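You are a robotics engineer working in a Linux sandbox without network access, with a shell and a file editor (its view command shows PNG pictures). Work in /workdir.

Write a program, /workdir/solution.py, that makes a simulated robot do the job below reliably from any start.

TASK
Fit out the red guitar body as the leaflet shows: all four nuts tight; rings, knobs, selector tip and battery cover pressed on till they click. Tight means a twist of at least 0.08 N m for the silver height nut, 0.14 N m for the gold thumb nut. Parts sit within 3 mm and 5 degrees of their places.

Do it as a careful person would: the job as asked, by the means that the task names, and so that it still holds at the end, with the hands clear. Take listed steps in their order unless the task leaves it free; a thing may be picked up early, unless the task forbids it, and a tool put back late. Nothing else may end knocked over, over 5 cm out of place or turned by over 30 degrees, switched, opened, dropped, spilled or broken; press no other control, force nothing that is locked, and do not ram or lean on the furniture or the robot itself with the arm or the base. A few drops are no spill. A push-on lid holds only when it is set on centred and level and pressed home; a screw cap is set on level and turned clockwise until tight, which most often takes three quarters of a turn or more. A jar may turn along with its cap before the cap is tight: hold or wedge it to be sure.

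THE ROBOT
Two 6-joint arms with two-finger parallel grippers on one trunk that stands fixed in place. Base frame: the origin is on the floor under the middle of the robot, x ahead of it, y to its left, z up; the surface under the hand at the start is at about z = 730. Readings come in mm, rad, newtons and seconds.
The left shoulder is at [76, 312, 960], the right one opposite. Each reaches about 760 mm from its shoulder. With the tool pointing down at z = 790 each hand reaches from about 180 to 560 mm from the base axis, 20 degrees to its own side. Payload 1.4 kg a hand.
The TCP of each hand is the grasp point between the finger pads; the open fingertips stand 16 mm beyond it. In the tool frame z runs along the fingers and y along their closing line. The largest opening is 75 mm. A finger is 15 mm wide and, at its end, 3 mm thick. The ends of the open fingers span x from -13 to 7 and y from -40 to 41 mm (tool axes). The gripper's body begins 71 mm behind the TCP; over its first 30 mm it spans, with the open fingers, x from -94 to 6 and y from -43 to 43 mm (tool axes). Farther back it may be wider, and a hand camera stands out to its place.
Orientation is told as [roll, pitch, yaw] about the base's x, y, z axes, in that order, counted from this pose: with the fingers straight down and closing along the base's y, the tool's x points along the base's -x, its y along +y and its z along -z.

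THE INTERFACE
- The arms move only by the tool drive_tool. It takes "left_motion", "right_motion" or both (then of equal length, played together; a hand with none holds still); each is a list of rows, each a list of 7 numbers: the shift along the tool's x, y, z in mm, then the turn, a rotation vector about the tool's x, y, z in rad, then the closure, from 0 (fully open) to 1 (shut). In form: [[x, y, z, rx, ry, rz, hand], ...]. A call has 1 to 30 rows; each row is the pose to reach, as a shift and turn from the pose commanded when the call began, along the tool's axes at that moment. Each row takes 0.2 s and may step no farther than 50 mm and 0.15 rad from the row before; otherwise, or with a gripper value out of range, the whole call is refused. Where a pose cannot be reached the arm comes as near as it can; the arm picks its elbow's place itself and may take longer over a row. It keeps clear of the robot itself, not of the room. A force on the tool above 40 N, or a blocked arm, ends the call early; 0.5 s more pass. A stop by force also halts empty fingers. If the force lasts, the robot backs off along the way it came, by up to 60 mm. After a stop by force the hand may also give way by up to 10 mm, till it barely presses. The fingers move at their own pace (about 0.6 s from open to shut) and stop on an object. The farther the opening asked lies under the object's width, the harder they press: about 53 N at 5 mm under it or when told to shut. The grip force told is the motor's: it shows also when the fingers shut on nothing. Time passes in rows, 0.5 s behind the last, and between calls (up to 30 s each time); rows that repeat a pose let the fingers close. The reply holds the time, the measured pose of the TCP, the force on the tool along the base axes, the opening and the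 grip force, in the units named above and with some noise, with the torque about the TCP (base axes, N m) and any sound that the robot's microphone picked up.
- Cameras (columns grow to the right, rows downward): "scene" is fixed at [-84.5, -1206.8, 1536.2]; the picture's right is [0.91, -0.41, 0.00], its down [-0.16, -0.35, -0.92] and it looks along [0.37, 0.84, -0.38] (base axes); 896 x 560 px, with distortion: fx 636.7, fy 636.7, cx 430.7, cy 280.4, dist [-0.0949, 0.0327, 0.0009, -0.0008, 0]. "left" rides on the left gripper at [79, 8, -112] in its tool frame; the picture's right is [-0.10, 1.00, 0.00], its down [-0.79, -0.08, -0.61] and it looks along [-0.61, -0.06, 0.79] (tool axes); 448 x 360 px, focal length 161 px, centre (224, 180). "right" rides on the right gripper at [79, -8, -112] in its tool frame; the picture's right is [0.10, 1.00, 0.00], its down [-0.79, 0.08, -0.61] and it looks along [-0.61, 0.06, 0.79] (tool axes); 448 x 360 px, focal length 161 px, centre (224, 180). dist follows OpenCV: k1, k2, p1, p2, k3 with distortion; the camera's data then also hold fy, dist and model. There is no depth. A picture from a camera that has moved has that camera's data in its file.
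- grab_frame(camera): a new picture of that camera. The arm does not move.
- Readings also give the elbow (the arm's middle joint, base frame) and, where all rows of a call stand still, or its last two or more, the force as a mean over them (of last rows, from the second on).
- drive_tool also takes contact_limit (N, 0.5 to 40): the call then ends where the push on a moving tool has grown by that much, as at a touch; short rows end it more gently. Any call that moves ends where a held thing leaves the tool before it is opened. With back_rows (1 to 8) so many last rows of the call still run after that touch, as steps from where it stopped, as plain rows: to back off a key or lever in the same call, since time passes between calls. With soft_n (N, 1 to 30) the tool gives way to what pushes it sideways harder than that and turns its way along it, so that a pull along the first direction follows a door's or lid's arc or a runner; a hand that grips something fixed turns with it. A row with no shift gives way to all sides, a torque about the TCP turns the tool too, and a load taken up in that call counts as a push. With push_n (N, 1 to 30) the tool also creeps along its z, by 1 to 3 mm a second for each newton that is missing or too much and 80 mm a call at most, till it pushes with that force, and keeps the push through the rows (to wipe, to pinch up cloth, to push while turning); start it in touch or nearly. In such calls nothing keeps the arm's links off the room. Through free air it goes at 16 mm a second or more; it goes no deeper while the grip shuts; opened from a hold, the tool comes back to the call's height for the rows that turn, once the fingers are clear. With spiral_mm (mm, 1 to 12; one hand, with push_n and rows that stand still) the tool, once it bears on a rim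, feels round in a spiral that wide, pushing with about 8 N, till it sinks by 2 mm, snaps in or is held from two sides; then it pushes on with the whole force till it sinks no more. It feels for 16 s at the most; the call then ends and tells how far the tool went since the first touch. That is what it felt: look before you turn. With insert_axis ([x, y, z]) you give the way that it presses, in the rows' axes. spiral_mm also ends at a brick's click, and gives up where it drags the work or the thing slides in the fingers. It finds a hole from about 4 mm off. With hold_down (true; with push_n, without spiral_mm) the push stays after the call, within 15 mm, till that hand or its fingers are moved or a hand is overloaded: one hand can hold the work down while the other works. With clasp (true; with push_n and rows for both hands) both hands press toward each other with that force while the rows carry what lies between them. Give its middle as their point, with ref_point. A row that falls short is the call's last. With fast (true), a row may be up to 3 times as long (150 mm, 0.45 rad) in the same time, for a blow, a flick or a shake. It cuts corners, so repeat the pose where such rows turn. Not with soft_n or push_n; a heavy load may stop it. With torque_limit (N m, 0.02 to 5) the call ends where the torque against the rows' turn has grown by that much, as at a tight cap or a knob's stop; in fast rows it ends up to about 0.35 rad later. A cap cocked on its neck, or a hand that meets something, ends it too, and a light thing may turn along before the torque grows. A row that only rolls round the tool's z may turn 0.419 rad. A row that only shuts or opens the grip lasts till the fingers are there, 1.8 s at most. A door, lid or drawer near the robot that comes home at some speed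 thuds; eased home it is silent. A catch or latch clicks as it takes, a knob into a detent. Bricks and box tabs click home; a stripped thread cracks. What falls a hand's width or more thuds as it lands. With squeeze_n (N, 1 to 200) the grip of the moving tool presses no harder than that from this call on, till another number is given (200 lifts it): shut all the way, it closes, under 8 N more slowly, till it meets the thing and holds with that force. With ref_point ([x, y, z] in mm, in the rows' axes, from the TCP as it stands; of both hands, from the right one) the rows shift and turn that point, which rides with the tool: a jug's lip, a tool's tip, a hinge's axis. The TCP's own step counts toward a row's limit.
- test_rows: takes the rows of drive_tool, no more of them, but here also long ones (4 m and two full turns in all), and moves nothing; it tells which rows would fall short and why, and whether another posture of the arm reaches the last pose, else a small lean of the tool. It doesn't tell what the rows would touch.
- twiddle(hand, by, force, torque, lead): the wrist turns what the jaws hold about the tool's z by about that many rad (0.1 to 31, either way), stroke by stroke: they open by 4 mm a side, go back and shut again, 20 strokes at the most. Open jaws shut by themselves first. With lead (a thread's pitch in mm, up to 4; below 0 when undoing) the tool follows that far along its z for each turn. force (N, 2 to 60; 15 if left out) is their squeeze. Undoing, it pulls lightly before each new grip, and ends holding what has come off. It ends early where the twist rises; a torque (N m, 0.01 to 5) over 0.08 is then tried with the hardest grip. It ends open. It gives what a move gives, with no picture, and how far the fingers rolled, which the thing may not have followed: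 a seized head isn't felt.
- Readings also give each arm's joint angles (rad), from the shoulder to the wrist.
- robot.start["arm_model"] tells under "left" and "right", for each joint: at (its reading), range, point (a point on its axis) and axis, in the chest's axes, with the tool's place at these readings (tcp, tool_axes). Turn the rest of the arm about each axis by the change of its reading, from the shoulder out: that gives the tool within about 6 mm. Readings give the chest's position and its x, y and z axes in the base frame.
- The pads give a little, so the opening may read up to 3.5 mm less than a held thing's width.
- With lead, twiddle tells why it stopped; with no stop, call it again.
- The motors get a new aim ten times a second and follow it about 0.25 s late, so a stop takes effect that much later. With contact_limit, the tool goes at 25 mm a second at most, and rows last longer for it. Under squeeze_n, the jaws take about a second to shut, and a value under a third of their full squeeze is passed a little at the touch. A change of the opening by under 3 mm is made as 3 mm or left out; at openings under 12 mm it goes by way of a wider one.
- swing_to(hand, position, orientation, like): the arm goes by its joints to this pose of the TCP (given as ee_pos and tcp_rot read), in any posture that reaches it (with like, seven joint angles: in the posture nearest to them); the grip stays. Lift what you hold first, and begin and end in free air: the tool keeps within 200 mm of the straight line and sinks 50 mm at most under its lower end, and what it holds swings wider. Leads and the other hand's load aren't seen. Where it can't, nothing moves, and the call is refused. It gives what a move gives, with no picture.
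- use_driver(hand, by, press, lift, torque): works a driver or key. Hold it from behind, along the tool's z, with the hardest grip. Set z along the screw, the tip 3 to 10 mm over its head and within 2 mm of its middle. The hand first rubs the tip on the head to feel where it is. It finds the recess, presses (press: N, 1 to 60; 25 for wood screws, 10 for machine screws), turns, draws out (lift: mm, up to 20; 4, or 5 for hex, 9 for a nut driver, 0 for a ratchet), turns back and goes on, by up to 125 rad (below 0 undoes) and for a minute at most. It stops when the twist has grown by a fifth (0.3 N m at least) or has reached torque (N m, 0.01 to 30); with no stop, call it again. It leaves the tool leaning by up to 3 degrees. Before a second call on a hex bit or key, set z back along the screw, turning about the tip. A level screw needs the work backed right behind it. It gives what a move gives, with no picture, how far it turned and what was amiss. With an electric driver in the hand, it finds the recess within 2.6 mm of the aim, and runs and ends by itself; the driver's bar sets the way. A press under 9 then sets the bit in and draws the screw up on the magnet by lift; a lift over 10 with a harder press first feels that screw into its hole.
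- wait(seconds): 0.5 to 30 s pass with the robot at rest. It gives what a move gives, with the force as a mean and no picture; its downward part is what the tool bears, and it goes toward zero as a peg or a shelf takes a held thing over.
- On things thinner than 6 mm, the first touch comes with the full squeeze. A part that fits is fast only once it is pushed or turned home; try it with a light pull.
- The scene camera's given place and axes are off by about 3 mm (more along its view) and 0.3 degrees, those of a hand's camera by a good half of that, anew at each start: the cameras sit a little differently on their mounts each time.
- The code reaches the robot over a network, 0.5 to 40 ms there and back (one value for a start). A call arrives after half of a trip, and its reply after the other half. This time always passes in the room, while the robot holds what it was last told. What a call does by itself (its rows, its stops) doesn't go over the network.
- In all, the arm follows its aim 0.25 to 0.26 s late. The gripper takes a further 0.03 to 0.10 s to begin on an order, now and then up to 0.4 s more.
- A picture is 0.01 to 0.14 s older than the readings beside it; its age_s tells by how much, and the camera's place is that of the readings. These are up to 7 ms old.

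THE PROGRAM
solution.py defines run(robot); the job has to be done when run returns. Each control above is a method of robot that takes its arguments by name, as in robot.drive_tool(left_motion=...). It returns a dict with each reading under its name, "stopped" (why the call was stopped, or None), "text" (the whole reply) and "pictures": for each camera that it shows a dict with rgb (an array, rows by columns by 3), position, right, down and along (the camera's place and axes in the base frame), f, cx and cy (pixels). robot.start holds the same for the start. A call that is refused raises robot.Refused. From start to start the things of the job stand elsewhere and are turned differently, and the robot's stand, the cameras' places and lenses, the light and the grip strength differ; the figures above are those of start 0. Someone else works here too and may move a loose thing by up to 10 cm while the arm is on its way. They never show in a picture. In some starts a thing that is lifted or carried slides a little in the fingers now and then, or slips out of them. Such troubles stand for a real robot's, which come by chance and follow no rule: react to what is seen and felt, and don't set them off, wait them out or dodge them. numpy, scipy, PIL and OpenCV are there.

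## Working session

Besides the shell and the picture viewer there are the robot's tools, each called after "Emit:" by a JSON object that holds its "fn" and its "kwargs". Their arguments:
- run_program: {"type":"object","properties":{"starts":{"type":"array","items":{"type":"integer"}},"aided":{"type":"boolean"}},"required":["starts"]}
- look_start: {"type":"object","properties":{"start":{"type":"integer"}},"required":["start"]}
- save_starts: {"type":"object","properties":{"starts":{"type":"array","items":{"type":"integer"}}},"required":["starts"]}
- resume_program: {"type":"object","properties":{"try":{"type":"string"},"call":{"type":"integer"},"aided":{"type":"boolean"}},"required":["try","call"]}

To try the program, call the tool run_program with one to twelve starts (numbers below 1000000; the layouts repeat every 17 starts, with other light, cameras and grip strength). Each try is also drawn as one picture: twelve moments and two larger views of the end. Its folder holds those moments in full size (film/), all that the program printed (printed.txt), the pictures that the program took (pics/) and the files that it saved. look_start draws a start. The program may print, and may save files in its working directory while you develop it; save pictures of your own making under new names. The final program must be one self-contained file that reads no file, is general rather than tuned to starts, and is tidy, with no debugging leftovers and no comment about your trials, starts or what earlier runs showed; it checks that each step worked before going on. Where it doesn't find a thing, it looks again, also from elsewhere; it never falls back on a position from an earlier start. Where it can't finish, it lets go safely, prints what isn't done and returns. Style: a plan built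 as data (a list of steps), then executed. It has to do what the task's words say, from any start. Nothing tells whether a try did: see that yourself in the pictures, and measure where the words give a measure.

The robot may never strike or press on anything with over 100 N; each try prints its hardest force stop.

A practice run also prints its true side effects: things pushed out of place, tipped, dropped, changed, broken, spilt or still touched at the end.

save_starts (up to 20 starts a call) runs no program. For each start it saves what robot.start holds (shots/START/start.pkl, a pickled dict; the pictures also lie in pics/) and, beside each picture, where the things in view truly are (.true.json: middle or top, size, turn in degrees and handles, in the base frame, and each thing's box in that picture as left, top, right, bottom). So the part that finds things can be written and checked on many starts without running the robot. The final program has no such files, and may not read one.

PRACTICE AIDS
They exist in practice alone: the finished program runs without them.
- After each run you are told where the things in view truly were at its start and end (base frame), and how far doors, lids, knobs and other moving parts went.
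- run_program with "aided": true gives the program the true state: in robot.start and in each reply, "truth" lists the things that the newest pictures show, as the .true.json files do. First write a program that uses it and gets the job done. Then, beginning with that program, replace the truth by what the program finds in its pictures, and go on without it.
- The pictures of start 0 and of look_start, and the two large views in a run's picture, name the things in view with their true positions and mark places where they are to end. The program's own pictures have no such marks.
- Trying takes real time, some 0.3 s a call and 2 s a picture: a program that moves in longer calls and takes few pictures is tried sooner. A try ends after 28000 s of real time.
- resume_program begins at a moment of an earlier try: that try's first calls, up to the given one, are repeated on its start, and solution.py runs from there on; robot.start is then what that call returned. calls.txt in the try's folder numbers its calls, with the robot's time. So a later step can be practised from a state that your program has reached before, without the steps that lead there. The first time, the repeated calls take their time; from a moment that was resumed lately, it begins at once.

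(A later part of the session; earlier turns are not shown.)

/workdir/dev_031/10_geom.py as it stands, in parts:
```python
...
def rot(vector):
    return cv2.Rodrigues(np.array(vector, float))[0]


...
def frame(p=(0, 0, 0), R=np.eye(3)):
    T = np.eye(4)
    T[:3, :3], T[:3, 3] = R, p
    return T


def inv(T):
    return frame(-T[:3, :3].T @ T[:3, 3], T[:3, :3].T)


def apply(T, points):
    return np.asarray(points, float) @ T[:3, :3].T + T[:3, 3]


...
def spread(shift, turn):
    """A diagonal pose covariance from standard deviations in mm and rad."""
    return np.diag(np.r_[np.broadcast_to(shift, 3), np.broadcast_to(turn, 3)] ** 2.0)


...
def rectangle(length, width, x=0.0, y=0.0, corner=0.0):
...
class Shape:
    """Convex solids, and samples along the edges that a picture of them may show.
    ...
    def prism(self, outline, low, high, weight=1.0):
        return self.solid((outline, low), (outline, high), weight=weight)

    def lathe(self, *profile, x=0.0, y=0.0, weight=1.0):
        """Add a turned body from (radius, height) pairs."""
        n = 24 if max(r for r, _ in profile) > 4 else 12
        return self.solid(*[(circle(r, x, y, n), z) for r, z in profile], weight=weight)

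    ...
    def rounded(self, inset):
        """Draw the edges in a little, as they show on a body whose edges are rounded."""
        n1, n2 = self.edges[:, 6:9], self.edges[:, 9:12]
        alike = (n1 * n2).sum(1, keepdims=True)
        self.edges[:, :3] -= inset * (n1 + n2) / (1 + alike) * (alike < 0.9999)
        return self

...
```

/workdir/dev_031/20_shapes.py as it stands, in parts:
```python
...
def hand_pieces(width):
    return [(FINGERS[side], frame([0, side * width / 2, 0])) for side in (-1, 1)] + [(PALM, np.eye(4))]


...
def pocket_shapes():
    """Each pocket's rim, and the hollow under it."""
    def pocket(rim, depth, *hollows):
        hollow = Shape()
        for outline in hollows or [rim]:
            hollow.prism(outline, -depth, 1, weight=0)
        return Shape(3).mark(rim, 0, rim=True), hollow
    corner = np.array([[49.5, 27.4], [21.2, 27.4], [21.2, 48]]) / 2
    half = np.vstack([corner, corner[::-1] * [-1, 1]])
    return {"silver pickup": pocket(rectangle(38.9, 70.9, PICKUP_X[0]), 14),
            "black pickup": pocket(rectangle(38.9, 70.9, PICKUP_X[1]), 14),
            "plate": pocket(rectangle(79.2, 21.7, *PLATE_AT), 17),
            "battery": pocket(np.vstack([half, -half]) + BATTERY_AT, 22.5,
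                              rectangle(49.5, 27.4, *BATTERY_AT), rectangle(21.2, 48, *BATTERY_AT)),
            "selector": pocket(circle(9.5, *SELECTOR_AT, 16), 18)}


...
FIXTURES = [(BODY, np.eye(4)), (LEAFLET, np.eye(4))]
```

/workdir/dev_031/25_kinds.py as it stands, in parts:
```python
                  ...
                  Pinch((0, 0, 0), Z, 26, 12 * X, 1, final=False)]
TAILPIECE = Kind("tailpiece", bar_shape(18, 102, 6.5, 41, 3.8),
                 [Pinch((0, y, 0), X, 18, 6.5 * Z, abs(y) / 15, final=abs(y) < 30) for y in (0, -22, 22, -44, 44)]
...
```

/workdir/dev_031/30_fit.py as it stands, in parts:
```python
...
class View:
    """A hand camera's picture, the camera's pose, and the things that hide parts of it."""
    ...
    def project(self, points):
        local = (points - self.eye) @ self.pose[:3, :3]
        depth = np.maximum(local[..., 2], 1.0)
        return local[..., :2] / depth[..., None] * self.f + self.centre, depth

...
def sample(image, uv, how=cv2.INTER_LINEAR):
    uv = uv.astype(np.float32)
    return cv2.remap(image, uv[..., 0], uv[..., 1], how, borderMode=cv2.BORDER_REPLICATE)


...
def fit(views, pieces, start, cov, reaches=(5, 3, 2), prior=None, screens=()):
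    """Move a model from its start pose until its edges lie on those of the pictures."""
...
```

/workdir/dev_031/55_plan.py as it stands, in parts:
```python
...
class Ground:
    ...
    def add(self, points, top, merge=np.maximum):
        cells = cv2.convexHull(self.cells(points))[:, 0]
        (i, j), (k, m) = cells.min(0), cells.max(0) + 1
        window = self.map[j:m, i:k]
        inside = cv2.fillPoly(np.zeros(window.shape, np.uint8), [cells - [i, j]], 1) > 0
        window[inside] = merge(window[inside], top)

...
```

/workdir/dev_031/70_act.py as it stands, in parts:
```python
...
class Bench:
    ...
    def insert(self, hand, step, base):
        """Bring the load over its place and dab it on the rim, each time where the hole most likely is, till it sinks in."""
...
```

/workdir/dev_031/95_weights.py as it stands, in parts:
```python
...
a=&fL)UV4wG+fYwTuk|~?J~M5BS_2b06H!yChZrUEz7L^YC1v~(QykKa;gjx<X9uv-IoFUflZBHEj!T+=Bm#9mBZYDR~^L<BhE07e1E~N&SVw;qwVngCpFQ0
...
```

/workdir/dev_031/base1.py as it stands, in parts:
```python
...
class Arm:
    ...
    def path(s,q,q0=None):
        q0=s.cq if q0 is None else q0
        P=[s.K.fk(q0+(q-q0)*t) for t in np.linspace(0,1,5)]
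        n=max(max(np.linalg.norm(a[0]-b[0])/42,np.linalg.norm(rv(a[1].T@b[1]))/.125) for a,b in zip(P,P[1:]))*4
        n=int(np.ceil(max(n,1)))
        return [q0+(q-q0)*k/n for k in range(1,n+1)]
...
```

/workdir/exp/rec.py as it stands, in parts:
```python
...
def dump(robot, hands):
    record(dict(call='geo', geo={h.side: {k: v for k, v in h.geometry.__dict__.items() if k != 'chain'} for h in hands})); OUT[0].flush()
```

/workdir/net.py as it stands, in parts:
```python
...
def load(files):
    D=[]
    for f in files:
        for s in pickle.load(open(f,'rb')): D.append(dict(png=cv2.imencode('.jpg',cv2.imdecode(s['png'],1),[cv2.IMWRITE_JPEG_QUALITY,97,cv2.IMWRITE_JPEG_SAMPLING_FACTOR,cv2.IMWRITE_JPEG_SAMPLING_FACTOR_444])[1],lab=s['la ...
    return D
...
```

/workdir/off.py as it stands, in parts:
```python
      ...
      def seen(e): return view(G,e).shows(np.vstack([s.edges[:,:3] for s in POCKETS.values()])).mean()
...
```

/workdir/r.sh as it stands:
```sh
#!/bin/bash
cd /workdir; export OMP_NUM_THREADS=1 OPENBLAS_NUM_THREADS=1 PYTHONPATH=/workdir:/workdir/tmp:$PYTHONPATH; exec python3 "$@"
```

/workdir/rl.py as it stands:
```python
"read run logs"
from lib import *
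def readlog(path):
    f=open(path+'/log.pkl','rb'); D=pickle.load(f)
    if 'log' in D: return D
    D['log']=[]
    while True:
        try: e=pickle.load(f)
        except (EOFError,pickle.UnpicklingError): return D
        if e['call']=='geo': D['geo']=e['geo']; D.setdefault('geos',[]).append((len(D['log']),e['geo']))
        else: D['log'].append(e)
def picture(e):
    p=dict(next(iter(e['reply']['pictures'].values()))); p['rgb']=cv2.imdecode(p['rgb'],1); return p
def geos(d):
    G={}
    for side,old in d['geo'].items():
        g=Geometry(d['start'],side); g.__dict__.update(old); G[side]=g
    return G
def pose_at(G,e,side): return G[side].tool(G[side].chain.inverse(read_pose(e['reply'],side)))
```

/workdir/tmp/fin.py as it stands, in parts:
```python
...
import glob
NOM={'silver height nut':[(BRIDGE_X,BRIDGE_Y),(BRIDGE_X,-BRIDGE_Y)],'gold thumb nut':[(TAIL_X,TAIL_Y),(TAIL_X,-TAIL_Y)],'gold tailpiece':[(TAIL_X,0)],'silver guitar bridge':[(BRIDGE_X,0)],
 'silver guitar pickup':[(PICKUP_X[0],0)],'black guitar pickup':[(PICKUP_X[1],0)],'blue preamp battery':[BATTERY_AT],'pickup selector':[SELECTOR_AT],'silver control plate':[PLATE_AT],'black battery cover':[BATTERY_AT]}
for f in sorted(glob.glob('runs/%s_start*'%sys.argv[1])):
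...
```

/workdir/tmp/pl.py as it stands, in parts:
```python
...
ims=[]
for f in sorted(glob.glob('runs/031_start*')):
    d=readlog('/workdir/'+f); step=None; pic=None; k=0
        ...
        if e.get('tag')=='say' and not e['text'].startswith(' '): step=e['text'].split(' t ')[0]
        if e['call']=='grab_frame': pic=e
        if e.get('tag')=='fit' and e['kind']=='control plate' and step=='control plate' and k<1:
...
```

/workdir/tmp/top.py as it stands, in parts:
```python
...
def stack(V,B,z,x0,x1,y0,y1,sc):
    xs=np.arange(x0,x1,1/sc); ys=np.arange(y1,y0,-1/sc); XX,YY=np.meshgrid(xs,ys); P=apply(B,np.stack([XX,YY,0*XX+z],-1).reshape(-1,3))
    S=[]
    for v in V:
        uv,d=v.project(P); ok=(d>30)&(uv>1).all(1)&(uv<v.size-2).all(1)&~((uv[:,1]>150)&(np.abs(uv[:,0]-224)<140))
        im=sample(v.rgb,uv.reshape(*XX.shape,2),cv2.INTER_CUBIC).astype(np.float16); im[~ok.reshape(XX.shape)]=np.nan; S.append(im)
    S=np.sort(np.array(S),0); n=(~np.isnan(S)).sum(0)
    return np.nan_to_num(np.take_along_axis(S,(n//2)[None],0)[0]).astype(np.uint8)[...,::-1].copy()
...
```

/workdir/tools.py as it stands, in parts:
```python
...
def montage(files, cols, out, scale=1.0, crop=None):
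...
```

View /workdir/tmp/a.png

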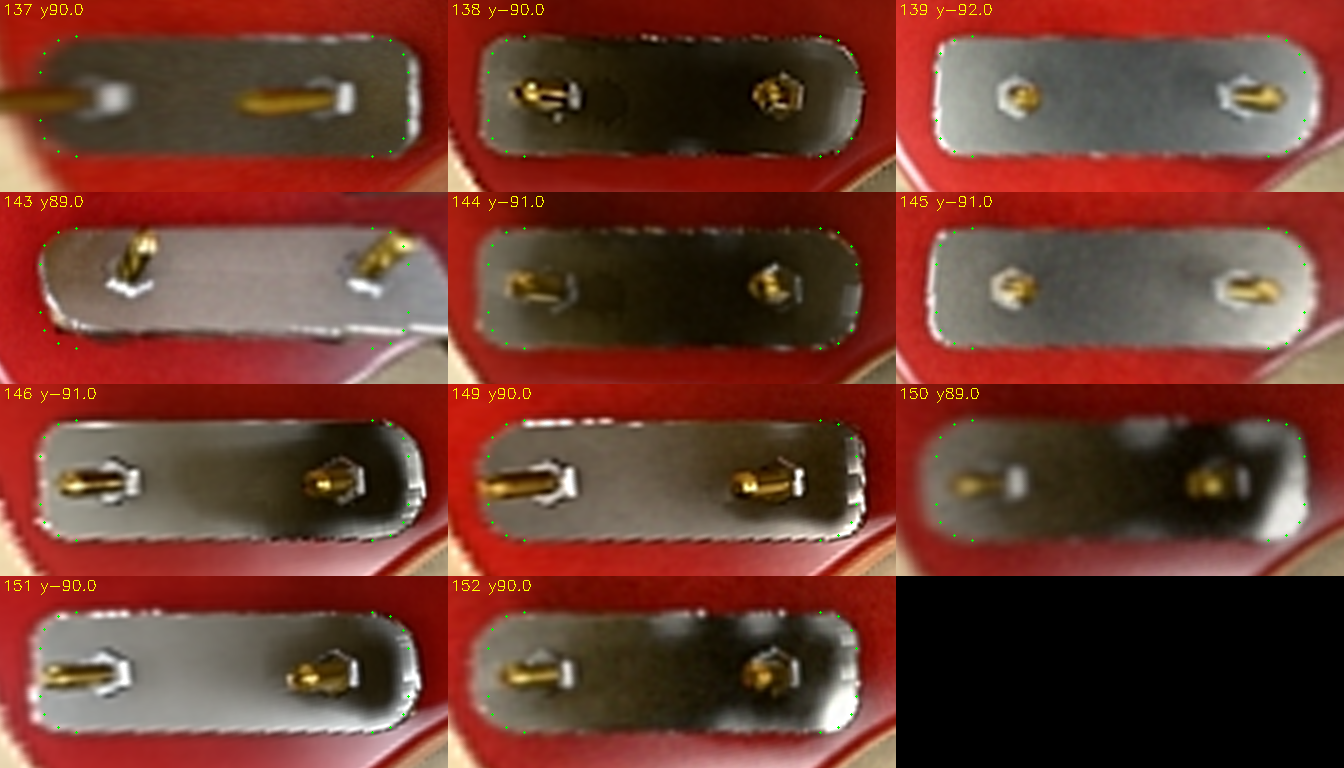

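```bash
cd /workdir && ls -t *.png tmp/*.png data/*.png 2>/dev/null | head -40; grep -il leaflet tmp/*.py exp/*.py *.py | head -20
```

```text
tmp/a.png
tmp/b.png
tmp/o.png
tmp/c.png
tmp/mask_right.png
tmp/mask_left.png
tmp/clear.py
solution.py
```

```bash
cd /workdir && ls runs | sed 's/_start/ /' | awk '{a[$1]=a[$1]" "$2} END{for(k in a) print k, a[k]}' | sort | head -12; for r in runs/00[1-8]_*; do echo $r $(ls $r/pics | wc -l) $(grep -ci "leaf" $r/solution.py 2>/dev/null); done; ls
```

```text
002  1
003  9
004  4 9
005  9
006  9
007  16 4 9
008  7 8
009  0 2
010  1 10 2 3 5 6 7 8
011  16 9
012  16 9
013  16 4
runs/002_start1 6
runs/003_start9 28 0
runs/004_start4 6 0
runs/004_start9 6 0
runs/005_start9 6 0
runs/006_start9 6 0
runs/007_start16 316 0
runs/007_start4 300 0
runs/007_start9 322 0
runs/008_start7 112 1
runs/008_start8 110 1
b.sh
bak
build.py
data
dev
dev_028
dev_030
dev_031
dev_031pre
dev_ctx6
exp
label.py
label2.py
label3.py
label4.py
lib.py
net.py
off.py
pack.py
pics
r.sh
rl.py
runs
shots
solution.py
start0
tmp
tools.py
truthlist.py
vl.py
```

```bash
cd /workdir && cat runs/008_start7/solution.py | grep -n -i -B2 -A8 "leaf" | cut -c1-200 | head -40; ls runs/008_start7/pics | head -20; ls runs/003_start9/pics; cat tools.py | head -30; ls pics bak | head
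```

```text
95-            for x,z,tilt in ((640,860,.7),(690,940,1.0),(720,1020,1.1)):
96-                p=[x,sg*y,z]
97:                if a.go(p,a.pose(p,tilt,0)): a.snap('leaf')
98-        a.go([450,sg*100,950],a.pose([450,sg*100],.3,0))
99-        a.play(a.path(park))
100-    L,R=A['left'],A['right']
101-    for g in (0,1):
102-        R.g=g
103-        for turn in (0,1.57):
104-            R.go([400,-100,900],rpy(0,0,turn))
105-            p=[400,-10,870]
000_left.json
000_left.png
000_right.json
000_right.png
000_scene.json
000_scene.png
003_scene.json
003_scene.png
005_left.json
005_left.png
007_left.json
007_left.png
011_left.json
011_left.png
016_left.json
016_left.png
020_left.json
020_left.png
025_left.json
025_left.png
000_left.json
000_left.png
000_right.json
000_right.png
000_scene.json
000_scene.png
002_left.json
002_left.png
004_left.json
004_left.png
006_left.json
006_left.png
009_left.json
009_left.png
011_left.json
011_left.png
013_left.json
013_left.png
015_left.json
015_left.png
018_left.json
018_left.png
020_left.json
020_left.png
022_left.json
022_left.png
024_left.json
024_left.png
import cv2, numpy as np, json, pickle, glob
def montage(files, cols, out, scale=1.0, crop=None):
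    ims=[]
    for f in files:
        im=cv2.imread(f) if isinstance(f,str) else f
        if crop: im=im[crop[1]:crop[3],crop[0]:crop[2]]
        if scale!=1: im=cv2.resize(im,None,fx=scale,fy=scale,interpolation=cv2.INTER_CUBIC if scale>1 else cv2.INTER_AREA)
        ims.append(im)
    h=max(i.shape[0] for i in ims); w=max(i.shape[1] for i in ims)
    rows=(len(ims)+cols-1)//cols
    M=np.zeros((rows*h,cols*w,3),np.uint8)
    for k,i in enumerate(ims):
        r,c=divmod(k,cols); M[r*h:r*h+i.shape[0],c*w:c*w+i.shape[1]]=i
    cv2.imwrite(out,M)
def proj(pic,X):
    X=np.atleast_2d(X)-pic['position']; z=X@pic['along']
    return np.stack([pic['cx']+pic['f']*(X@pic['right'])/z,pic['cy']+pic['f']*(X@pic['down'])/z],-1)
def crop(rgb,uv,r,scale,flip=True):
    M=np.array([[scale,0,(r-uv[0])*scale],[0,scale,(r-uv[1])*scale]],float)
    o=cv2.warpAffine(np.ascontiguousarray(rgb[...,::-1]),M,(int(2*r*scale),)*2,flags=cv2.INTER_CUBIC)
    return o[::-1,::-1].copy() if flip else o
def rect(pic,O,ex,ey,x0,x1,y0,y1,s,interp=cv2.INTER_CUBIC):
    "picture on the plane O+x*ex+y*ey; x right, y up"
    xs=np.arange(x0,x1,1/s); ys=np.arange(y1,y0,-1/s)
    X,Y=np.meshgrid(xs,ys); P=np.array(O)+X[...,None]*np.array(ex)+Y[...,None]*np.array(ey)
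    uv=proj(pic,P.reshape(-1,3)).reshape(*X.shape,2).astype(np.float32)-0.5
    return cv2.remap(np.ascontiguousarray(pic['rgb'][...,::-1]),uv[...,0],uv[...,1],interp)
def grid(im,x0,x1,y0,y1,s,step=20):
    for x in range(int(np.ceil(x0/step))*step,x1,step):
        u=int((x-x0)*s); cv2.line(im,(u,0),(u,8),(255,255,0),1); cv2.putText(im,str(x),(u-10,20),0,.35,(255,255,0),1)
bak:
dev_023

pics:
```

```bash
cd /workdir && cat > tmp/lf.py <<'E'
import pickle,cv2,numpy as np,sys
sys.path.insert(0,'/workdir')
from tools import montage
ims=[]
for r in ('008_start7','008_start8'):
    d=pickle.load(open('runs/%s/log.pkl'%r,'rb'))
    for e in d['log']:
        if e.get('name')=='leaf':
            p=e['pic']; im=p['rgb']
            if im.ndim<3: im=cv2.imdecode(im,1)
            else: im=im[...,::-1]
            im=im[::-1,::-1].copy(); cv2.putText(im,'%s %d'%(r[-1],len(ims)),(2,14),0,.5,(0,255,255),1); ims.append(im)
print(len(ims)); pickle.dump(ims,open('tmp/leaf.pkl','wb'))
montage(ims,6,'tmp/a.png',.55)
E
python3 tmp/lf.py
```

```text
12
```

View /workdir/tmp/a.png

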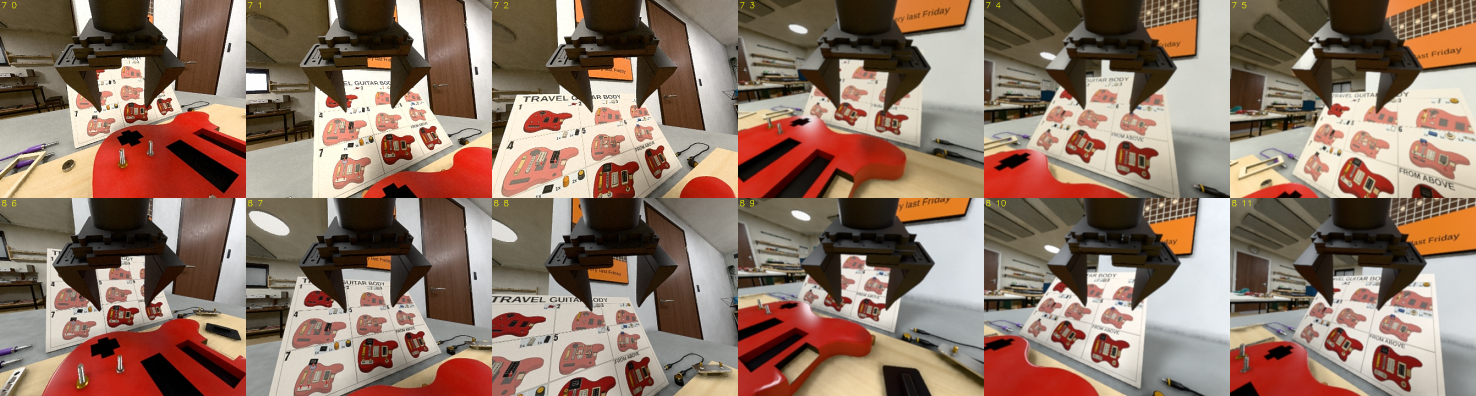

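```bash
cd /workdir && python3 - <<'E'
import pickle,cv2,numpy as np
from tools import montage
I=pickle.load(open('tmp/leaf.pkl','rb'))
c=lambda i,x,y,r:cv2.resize(I[i][y-r:y+r,x-r:x+r],(640,640),interpolation=cv2.INTER_LANCZOS4)
montage([c(2,225,305,55),c(5,200,305,55),c(5,370,250,75),c(2,300,290,55)],2,'tmp/a.png')
E
```

```text
(no output)
```

View /workdir/tmp/a.png

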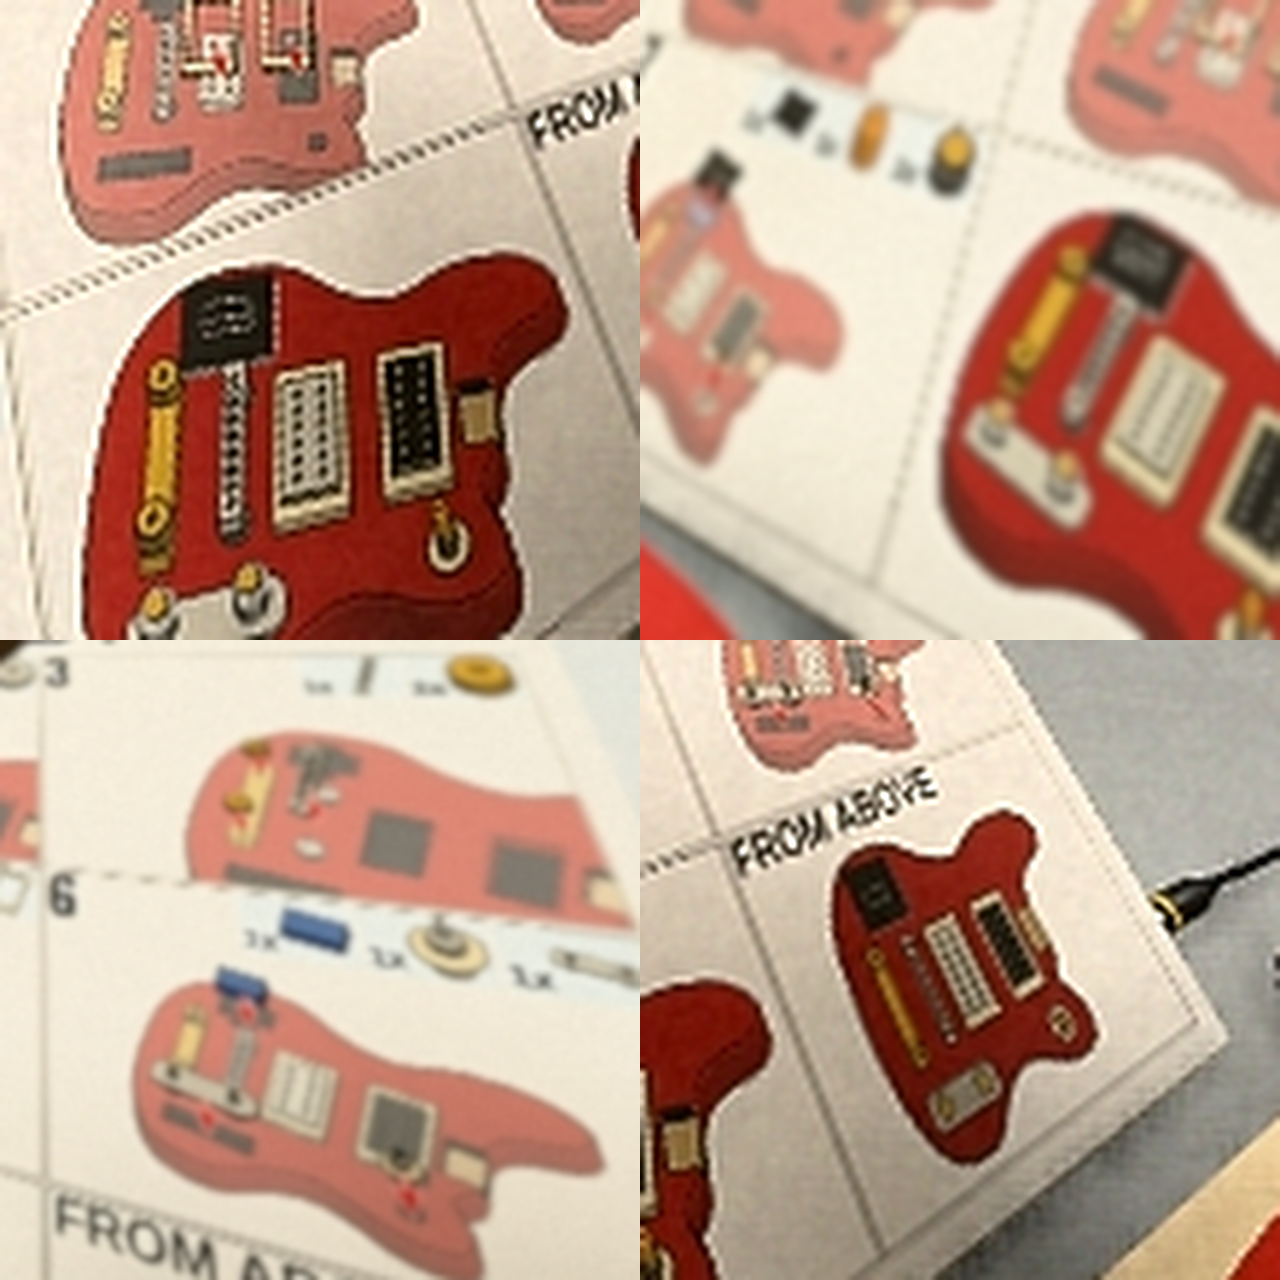

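```bash
cd /workdir && sed -n 1,100p dev/25_kinds.py; cat > tmp/pl2.py <<'E'
"rectified views of fitted parts"
from rl import *
import glob
K={'tailpiece':('gold tailpiece',6.5,1),'bridge':('silver guitar bridge',5,1),'silver pickup':('silver guitar pickup',12.7,1),'black pickup':('black guitar pickup',12.7,1),'battery':('blue preamp battery',8.5,0)}
rows={k:[] for k in K}
for f in sorted(glob.glob('runs/031_start*')):
    d=readlog('/workdir/'+f); step=None; pic=None; seen=set()
    for e in d['log']:
        if e.get('tag')=='say' and not e['text'].startswith(' '): step=e['text'].split(' t ')[0]
        if e['call']=='grab_frame': pic=e
        if e.get('tag')=='fit' and e['kind']==step and step in K and step not in seen:
            seen.add(step); name,top,turn=K[step]; v=View(picture(pic),e['view']); t=[t for t in pic['reply']['truth'] if name==t['name']]
            if not t: continue
            xy=np.stack(np.meshgrid(np.arange(-28,28,.33),np.arange(56,-56,-.33)),-1)
            P=frame(e['pose'][:3,3],rot(np.radians(t[0]['yaw']+90)*Z))
            if not turn: P=P@frame(R=rot(-np.pi/2*Z))
            uv=v.project(apply(P,np.dstack([xy,np.full(xy.shape[:2],top)]).reshape(-1,3)))[0].reshape(*xy.shape)
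            im=sample(v.rgb,uv,cv2.INTER_CUBIC)[...,::-1].copy(); cv2.putText(im,f[-3:]+' y%s'%(t[0]['yaw']),(2,14),0,.45,(0,255,255),1)
            sharp=cv2.Laplacian(im,cv2.CV_32F)[40:-40].std()
            rows[step].append((sharp,im))
R=[np.hstack([im for _,im in sorted(r,key=lambda a:-a[0])[:4]]) for r in rows.values()]
R.append(R[0]*0)
cv2.imwrite('tmp/a.png',np.vstack([np.hstack(R[i:i+2]) for i in (0,2,4)]))
E
./r.sh tmp/pl2.py
```

```text
# ---------------------------------------------------------------- the parts and the ways to hold them

FULL_OPENING = 75.0
ROUND = 24  # so many turns about its axis stand for all those of a round part
PAD = np.array([[7, 16], [-7, 16], [-22, -10], [7, -10]], float)  # a finger's inner face (x, z)
OVER = frame(R=rot(np.pi * Y))  # turns a part upside down
LEANS = 48  # steps of the fingers' direction about the closing line
SIGHTS = unit(np.array([rot(2.4 * i * Z) @ [np.sqrt(1 - z * z), 0, z] for i, z in enumerate(np.linspace(-1, 1, 200))]))


def hand_points():
    """Points on the hand, how each moves with the opening and with the camera's side, and which are the fingertips'."""
    finger = [(x, y, 16, 1) for x in (-7.5, -2.5, 2.5, 7) for y in (0, 2.5)]
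    finger += [(x, y, z, 1) for back, outer, z in ((-10.5, 3.4, 11), (-13.5, 4, 6), (-17, 4.6, 0), (-22, 5.2, -7))
               for x in (back, 7) for y in (0, outer)]
    finger += [(x, y, z, 0) for back, outer, z in ((-36, 10, -21), (-50, 15, -35), (-92, 20, -50), (-92, 25, -64))
               for x, y in ((back, 0), (back, outer / 2), (back / 2, outer * 0.7), (8, 0), (8, outer))]
    points = [(x, side * y, z, side / 2, 0, tip) for x, y, z, tip in finger for side in (-1, 1)]
    body = [(x, -66) for x in (-94, -70, -45, -20, 8)] + [(-94, -101), (8, -101)]
    points += [(x, y, z, 0, 0, 0) for x, z in body for y in np.linspace(-44, 44, 6)]
    camera = ((58, -108), (72, -98), (88, -104), (100, -120))
    points += [(x, y, z, 0, 1, 0) for x, z in camera for y in (-15, 0, 15)]
    points += [(-44 + x, y, z, 0, 0, 0) for z in (-150, -230) for x, y in circle(36, n=6)]
    points = np.array(points, float)
    return points[:, :3], points[:, 3:4] * Y, points[:, 4:5] * Y, points[:, 5].astype(int)


HAND, HAND_OPENS, HAND_CAMERA, HAND_TIP = hand_points()


def hand_at(width, camera_y=0.0):
    return HAND + HAND_CAMERA * camera_y + HAND_OPENS * np.asarray(width, float)[..., None, None]


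@dataclass(eq=False)
class Pinch:
    """Two opposite sides of a part: the middle between them, the closing line, the width,
    and half of the line along which the pads should touch."""
    centre: tuple
    axis: np.ndarray
    width: float
    line: np.ndarray
    cost: float = 0.0
    final: bool = True  # whether the part can be fitted in this hold


@dataclass(eq=False)
class Kind:
    name: str
    shape: Shape
    pinches: list
    turns: int = 2  # how many turns about its z leave it the same
    two_sided: bool = False  # the same upside down
    topple: float = 0.0  # the slant (rad) from which it is sure to fall upright
    lies: tuple = (Z,)  # which of its axes may point up where it is found
    rests: tuple = (Z,)  # and which when it is set down
    count: int = 1
    gold: float = None  # the height over which it is gold, if its colour tells how it lies
    plain: bool = False  # it has a top that no picture shows

    def __post_init__(self):
        self.corners = self.shape.corners()
        self.skin, self.facing = self.shape.skin(300)
        self.area = np.maximum(self.facing @ unit(np.ones(3)), 0).sum()
        self.round = self.turns == ROUND
        self.radius = np.linalg.norm(self.corners[:, :2], axis=1).max()
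        self.girth = self.corners[:, :2].max(0).min()
        self.bottom, self.top = self.corners[:, 2].min(), self.corners[:, 2].max()
        alike = [rot(2 * np.pi * i / self.turns * Z) for i in range(self.turns)]
        self.alike = np.array([frame(R=R) for R in alike + [R @ OVER[:3, :3] for R in alike if self.two_sided]])
        spins = np.linspace(0, 2 * np.pi / ROUND, 4, endpoint=False) if self.round else [0]
        self.placings = np.vstack([frame(R=rot(spin * Z)) @ self.alike for spin in spins])

    def edge_sights(self):
        """For each way to look at the part, which of its edge samples it does not hide itself."""
        e = self.shape.edges
        return np.array([~self.shape.blocks(e[:, :3] + 0.7 * (e[:, 6:9] + e[:, 9:12]), 170 * way) for way in SIGHTS])

    def edge_length(self):
        return np.mean([self.shape.seen_from(170 * way)[:, 13].sum() for way in SIGHTS[::10]])

    def nearest(self, pose, other):
        """Of the poses that leave the part lying as it does, the one nearest to the other."""
        best = min(pose @ self.alike, key=lambda T: apart(T, other))
        return frame(pose[:3, 3], turn_onto(other[:3, 2], best[:3, 2]) @ other[:3, :3]) if self.round else best

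    def pad_spots(self, pinch, R):
        """Where on the pads a pinch may lie, the best place for each height, with the length that they touch."""
        spots = np.array([[x, 0, z] for x in np.arange(-8, 14.0) for z in np.arange(0, 25.0)])
        across = cross(pinch.axis, unit(pinch.line))
        touch = np.linspace(-1, 1, 15)[:, None] * pinch.line + np.array([-2, 0, 2])[:, None, None] * across
        edges = np.roll(PAD, -1, 0) - PAD
        inward = unit(np.c_[-edges[:, 1], edges[:, 0]])
        on_pad = (touch @ R + spots[:, None, None])[..., ::2] @ inward.T - (PAD * inward).sum(1)
        lengths = np.clip(on_pad.min(-1) + 0.5, 0, 1).mean(-1) * 2 * np.linalg.norm(pinch.line)
        held = np.minimum(0.7 * lengths.min(1) + 0.3 * lengths.mean(1), 12) - 0.03 * np.abs(spots[:, 0] - 1)
```

View /workdir/tmp/a.png

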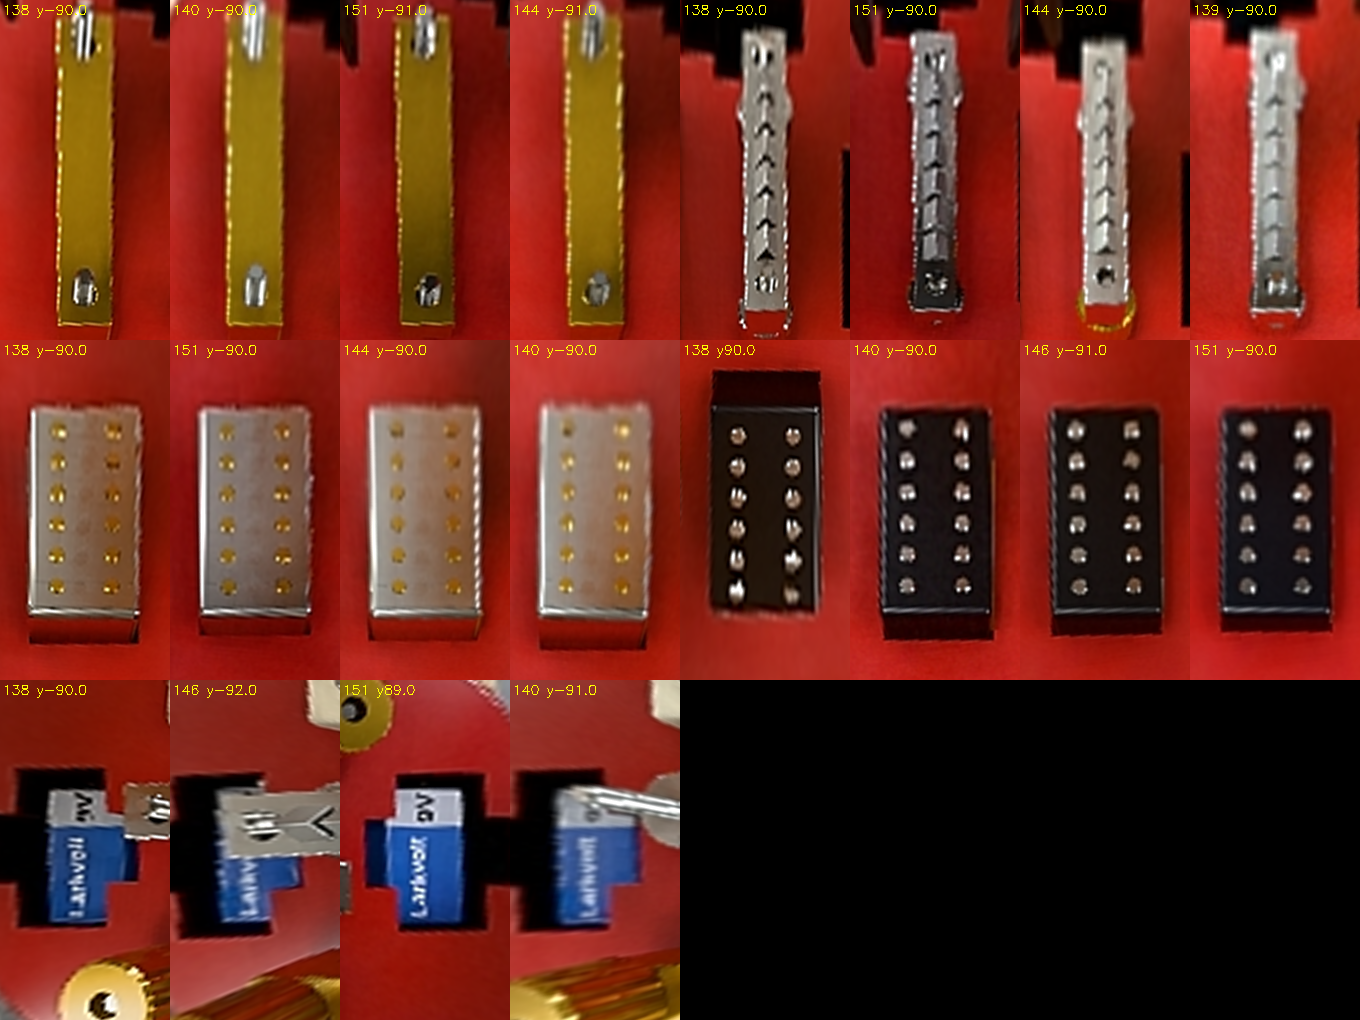

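```bash
cd /workdir && sed -n 75,243p dev/10_geom.py
```

```text
    M[:3, 3:] = cross(np.eye(3), other - origin).T
    return M


def raised(T, height):
    return frame(T[:3, 3] + height * Z, T[:3, :3])


def about(centre, turn):
    """A turn about the upright line through a point."""
    return frame(centre, rot(turn * Z)) @ frame(-centre)


def angle(a, b):
    return float(np.arccos(np.clip(unit(a) @ unit(b), -1, 1)))


def turn_onto(a, b):
    """The least rotation that takes direction a to direction b."""
    axis = cross(a, b)
    if np.linalg.norm(axis) < 1e-9:
        axis = cross(a, X if abs(a[0]) < 0.9 else Y)
    return rot(unit(axis) * angle(a, b))


def spread(shift, turn):
    """A diagonal pose covariance from standard deviations in mm and rad."""
    return np.diag(np.r_[np.broadcast_to(shift, 3), np.broadcast_to(turn, 3)] ** 2.0)


def in_axes(R, cov):
    """A pose covariance that is given in a frame's own axes, in the world's."""
    M = np.kron(np.eye(2), R)
    return M @ cov @ M.T


def circle(r, x=0.0, y=0.0, n=24):
    t = np.arange(n) * 2 * np.pi / n
    return np.c_[x + r * np.cos(t), y + r * np.sin(t)]


def rectangle(length, width, x=0.0, y=0.0, corner=0.0):
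    signs = np.array([[1, 1], [-1, 1], [-1, -1], [1, -1]])
    centres = signs * [length / 2 - corner, width / 2 - corner] + [x, y]
    if not corner:
        return centres
    t = np.arange(4)[:, None] * np.pi / 2 + np.linspace(0, np.pi / 2, 4)
    return (centres[:, None] + corner * np.stack([np.cos(t), np.sin(t)], -1)).reshape(-1, 2)


def at_height(outline, z):
    return np.c_[outline, np.full(len(outline), float(z))]


class Solid:
    """A convex body: its corners and its bounding planes."""

    def __init__(self, points):
        self.hull = ConvexHull(points)
        self.corners = np.asarray(points, float)[self.hull.vertices]
        self.planes = np.unique(self.hull.equations.round(5), axis=0)
        self.middle = self.corners.mean(0)
        self.radius = np.linalg.norm(self.corners - self.middle, axis=1).max()

    def blocks(self, points, eye):
        """Which lines of sight from the eye to these points pass through the body."""
        a = points @ self.planes[:, :3].T + self.planes[:, 3]
        b = (self.planes[:, :3] @ eye + self.planes[:, 3]) - a
        t = -a / np.where(np.abs(b) < 1e-9, 1e-9, b)
        enter = np.where(b < 0, t, 0).max(1)
        leave = np.where(b >= 0, t, 1).min(1)
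        return (leave - enter) * np.linalg.norm(eye - points, axis=1) > 0.5

    def gap(self, points):
        """A lower bound of each point's distance from the body; negative inside."""
        return (points @ self.planes[:, :3].T + self.planes[:, 3]).max(-1)


class Shape:
    """Convex solids, and samples along the edges that a picture of them may show.

    A sample is a row: point, direction, the normals of the two faces, whether it shows
    only as an outline, weight, and whether it is a pocket's rim (dark inside).
    """

    def __init__(self, step=2.5):
        self.step, self.solids, self.edges = step, [], np.zeros((0, 15))

    def line(self, a, b, n1, n2, smooth=False, weight=1.0, rim=False):
        length = np.linalg.norm(b - a)
        n = max(1, round(length / self.step))
        points = a + (b - a) * ((np.arange(n) + 0.5) / n)[:, None]
        rest = np.r_[unit(b - a), n1, n2, smooth, weight * length / n / self.step, rim]
        self.edges = np.vstack([self.edges, np.c_[points, np.tile(rest, (n, 1))]])
        return self

    def solid(self, *layers, weight=1.0):
        """Add the convex hull of (outline, height) layers."""
        body = Solid(np.vstack([at_height(*layer) for layer in layers]))
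        self.solids.append(body)
        hull = body.hull
        for i, j in np.ndindex(hull.neighbors.shape):
            k = hull.neighbors[i, j]
            n1, n2 = hull.equations[i, :3], hull.equations[k, :3]
            if weight and k > i and n1 @ n2 < 0.9999:
                a, b = hull.points[np.delete(hull.simplices[i], j)]
                self.line(a, b, n1, n2, n1 @ n2 > 0.6, weight)
        return self

    def prism(self, outline, low, high, weight=1.0):
        return self.solid((outline, low), (outline, high), weight=weight)

    def lathe(self, *profile, x=0.0, y=0.0, weight=1.0):
        """Add a turned body from (radius, height) pairs."""
        n = 24 if max(r for r, _ in profile) > 4 else 12
        return self.solid(*[(circle(r, x, y, n), z) for r, z in profile], weight=weight)

    def mark(self, outline, z, side=1, weight=1.0, rim=False):
        """Add a closed line on a face that looks up (side 1) or down (side -1)."""
        points = at_height(outline, z)
        for a, b in zip(points, np.roll(points, -1, 0)):
            self.line(a, b, side * Z, side * Z, False, weight, rim)
        return self

    def rounded(self, inset):
        """Draw the edges in a little, as they show on a body whose edges are rounded."""
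        n1, n2 = self.edges[:, 6:9], self.edges[:, 9:12]
        alike = (n1 * n2).sum(1, keepdims=True)
        self.edges[:, :3] -= inset * (n1 + n2) / (1 + alike) * (alike < 0.9999)
        return self

    def corners(self):
        return np.vstack([body.corners for body in self.solids])

    def skin(self, n):
        """About n even samples of the surface: points, and normals as long as the area that each stands for."""
        faces = np.vstack([body.hull.points[body.hull.simplices] for body in self.solids])
        normals = np.vstack([body.hull.equations[:, :3] for body in self.solids])
        area = np.cumsum(np.linalg.norm(cross(faces[:, 1] - faces[:, 0], faces[:, 2] - faces[:, 0]), axis=1)) / 2
        k = np.arange(n)[:, None] + 0.5
        i = np.searchsorted(area, k[:, 0] / n * area[-1])
        u, v = np.sqrt(k * 0.7549 % 1), k * 0.5698 % 1
        points = (1 - u) * faces[i, 0] + u * (1 - v) * faces[i, 1] + u * v * faces[i, 2]
        outside = self.gap(points + 0.3 * normals[i]) > 0
        return points[outside], normals[i][outside] * area[-1] / n

    def blocks(self, points, eye):
        hidden = np.zeros(len(points), bool)
        for body in self.solids:
            near = np.linalg.norm(cross(unit(points - eye), body.middle - eye), axis=1) < body.radius
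            hidden[near] |= body.blocks(points[near], eye)
        return hidden

    def gap(self, points):
        return np.min([body.gap(points) for body in self.solids], 0)

    def seen_from(self, eye):
        """The edge samples that an eye at this place in the shape's own frame can see."""
        e = self.edges
        sight = unit(eye - e[:, :3])
        f1, f2 = (sight * e[:, 6:9]).sum(1), (sight * e[:, 9:12]).sum(1)
        e = e[np.where(e[:, 12] > 0, f1 * f2 < 0, np.maximum(f1, f2) > 0.12)]
        return e[~self.blocks(e[:, :3] + 0.5 * (e[:, 6:9] + e[:, 9:12]), eye)]

    def outline_only(self):
        shape = Shape()
        shape.edges = self.edges
        return shape
```

```bash
cd /workdir && cat > tmp/pl3.py <<'E'
"fit the plate's outline"
from rl import *
import glob
cases=[]
for f in sorted(glob.glob('runs/03[01]_start*')):
    d=readlog('/workdir/'+f); step=None; pic=None; G=geos(d); width={}
    for e in d['log']:
        if e.get('tag')=='say' and not e['text'].startswith(' '): step=e['text'].split(' t ')[0]
        for side in G:
            if 'reply' in e and side+'_width' in e['reply']: width[side]=e['reply'][side+'_width']
        if e['call']=='grab_frame': pic=e
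        if e.get('tag')=='fit' and e['kind']=='control plate' and step=='control plate':
            t=[t for t in pic['reply']['truth'] if 'plate' in t['name']]; side=pic['args']['camera']
            if t and t[0]['centre'][2]==780 and t[0]['tilt']==0:
                tool=e['view']@inv(G[side].mount)
                cases.append(dict(run=f[5:],pic=picture(pic),view=e['view'],tool=tool,width=width[side],pose=frame([*e['pose'][:2,3],2],rot(np.radians(round((t[0]['yaw']+90)/180)*180)*Z))))
pickle.dump(cases,open('data/plate_cases.pkl','wb')); print(len(cases))
E
./r.sh tmp/pl3.py
cat > tmp/pl4.py <<'E'
from rl import *
C=pickle.load(open('data/plate_cases.pkl','rb'))
V=[View(c['pic'],c['view'],[(sh,c['tool']@l) for sh,l in hand_pieces(c['width'])]) for c in C]
def shape(a,b,ra,rb,w,sx,top):
    A=rectangle(2*a,w,corner=ra); B=rectangle(2*b,w,corner=min(rb,w/2-.01))
    s=Shape().prism(np.vstack([A[A[:,0]<0],B[B[:,0]>0]]),-2,top)
    for x in (-sx,sx):
        s.lathe((8.5,-16.5),(10,-15),(10,-2),x=x,weight=0).lathe((5.3,1.3),(5.3,3),x=x,weight=0)
        s.lathe((2.7,1.3),(2.7,13.6),(1,16.5),x=x,weight=1.5)
    return s.rounded(-.1)
cov=spread([2,1.5,.5],[.005,.005,.02])
def best(v,s,pose): return max((fit([v],s,frame([x,0,0])@pose,cov,(3,2,2),screens=FIXTURES) for x in (-2,2)),key=lambda r:r.found)
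def val(p):
    s=shape(*p); return np.mean([best(v,s,c['pose']).score for v,c in zip(V,C)])
print('old',val([46,46,9,9,30,27.6,1.3]))
p=np.array([48,48,6,15,30,27.6,1.3]); cur=val(p); print(cur)
for it,st in enumerate((1,1,.5)):
    for i,h in enumerate((.8,.8,2,2,.5,.4,.6)):
        for sg in (1,-1):
            q=p.copy(); q[i]+=sg*h*st; x=val(q)
            if x>cur: p,cur=q,x; break
    print(p,cur)
s=shape(*p)
print([ '%.2f'%(best(v,s,c['pose']).score-best(v,s,c['pose']@frame(R=rot(np.pi*Z))).score) for v,c in zip(V,C)])
E
time ./r.sh tmp/pl4.py
```

```text
22
old 0.6705168481856223
0.7136889140200653
[48.8 48.8  8.  13.  30.  27.6  0.7] 0.751287991373394
[48.8 48.8  8.  13.  30.  27.6  0.1] 0.7636695049923691
[48.8  48.8   7.   12.   29.75 27.8  -0.2 ] 0.7716108326779731
['0.09', '0.11', '0.12', '0.07', '0.05', '0.09', '0.05', '0.12', '0.07', '0.16', '0.07', '0.10', '0.12', '0.11', '0.11', '0.08', '0.07', '0.10', '0.08', '0.13', '0.11', '0.13']
real	0m14.180s
user	0m14.119s
sys	0m0.056s
```

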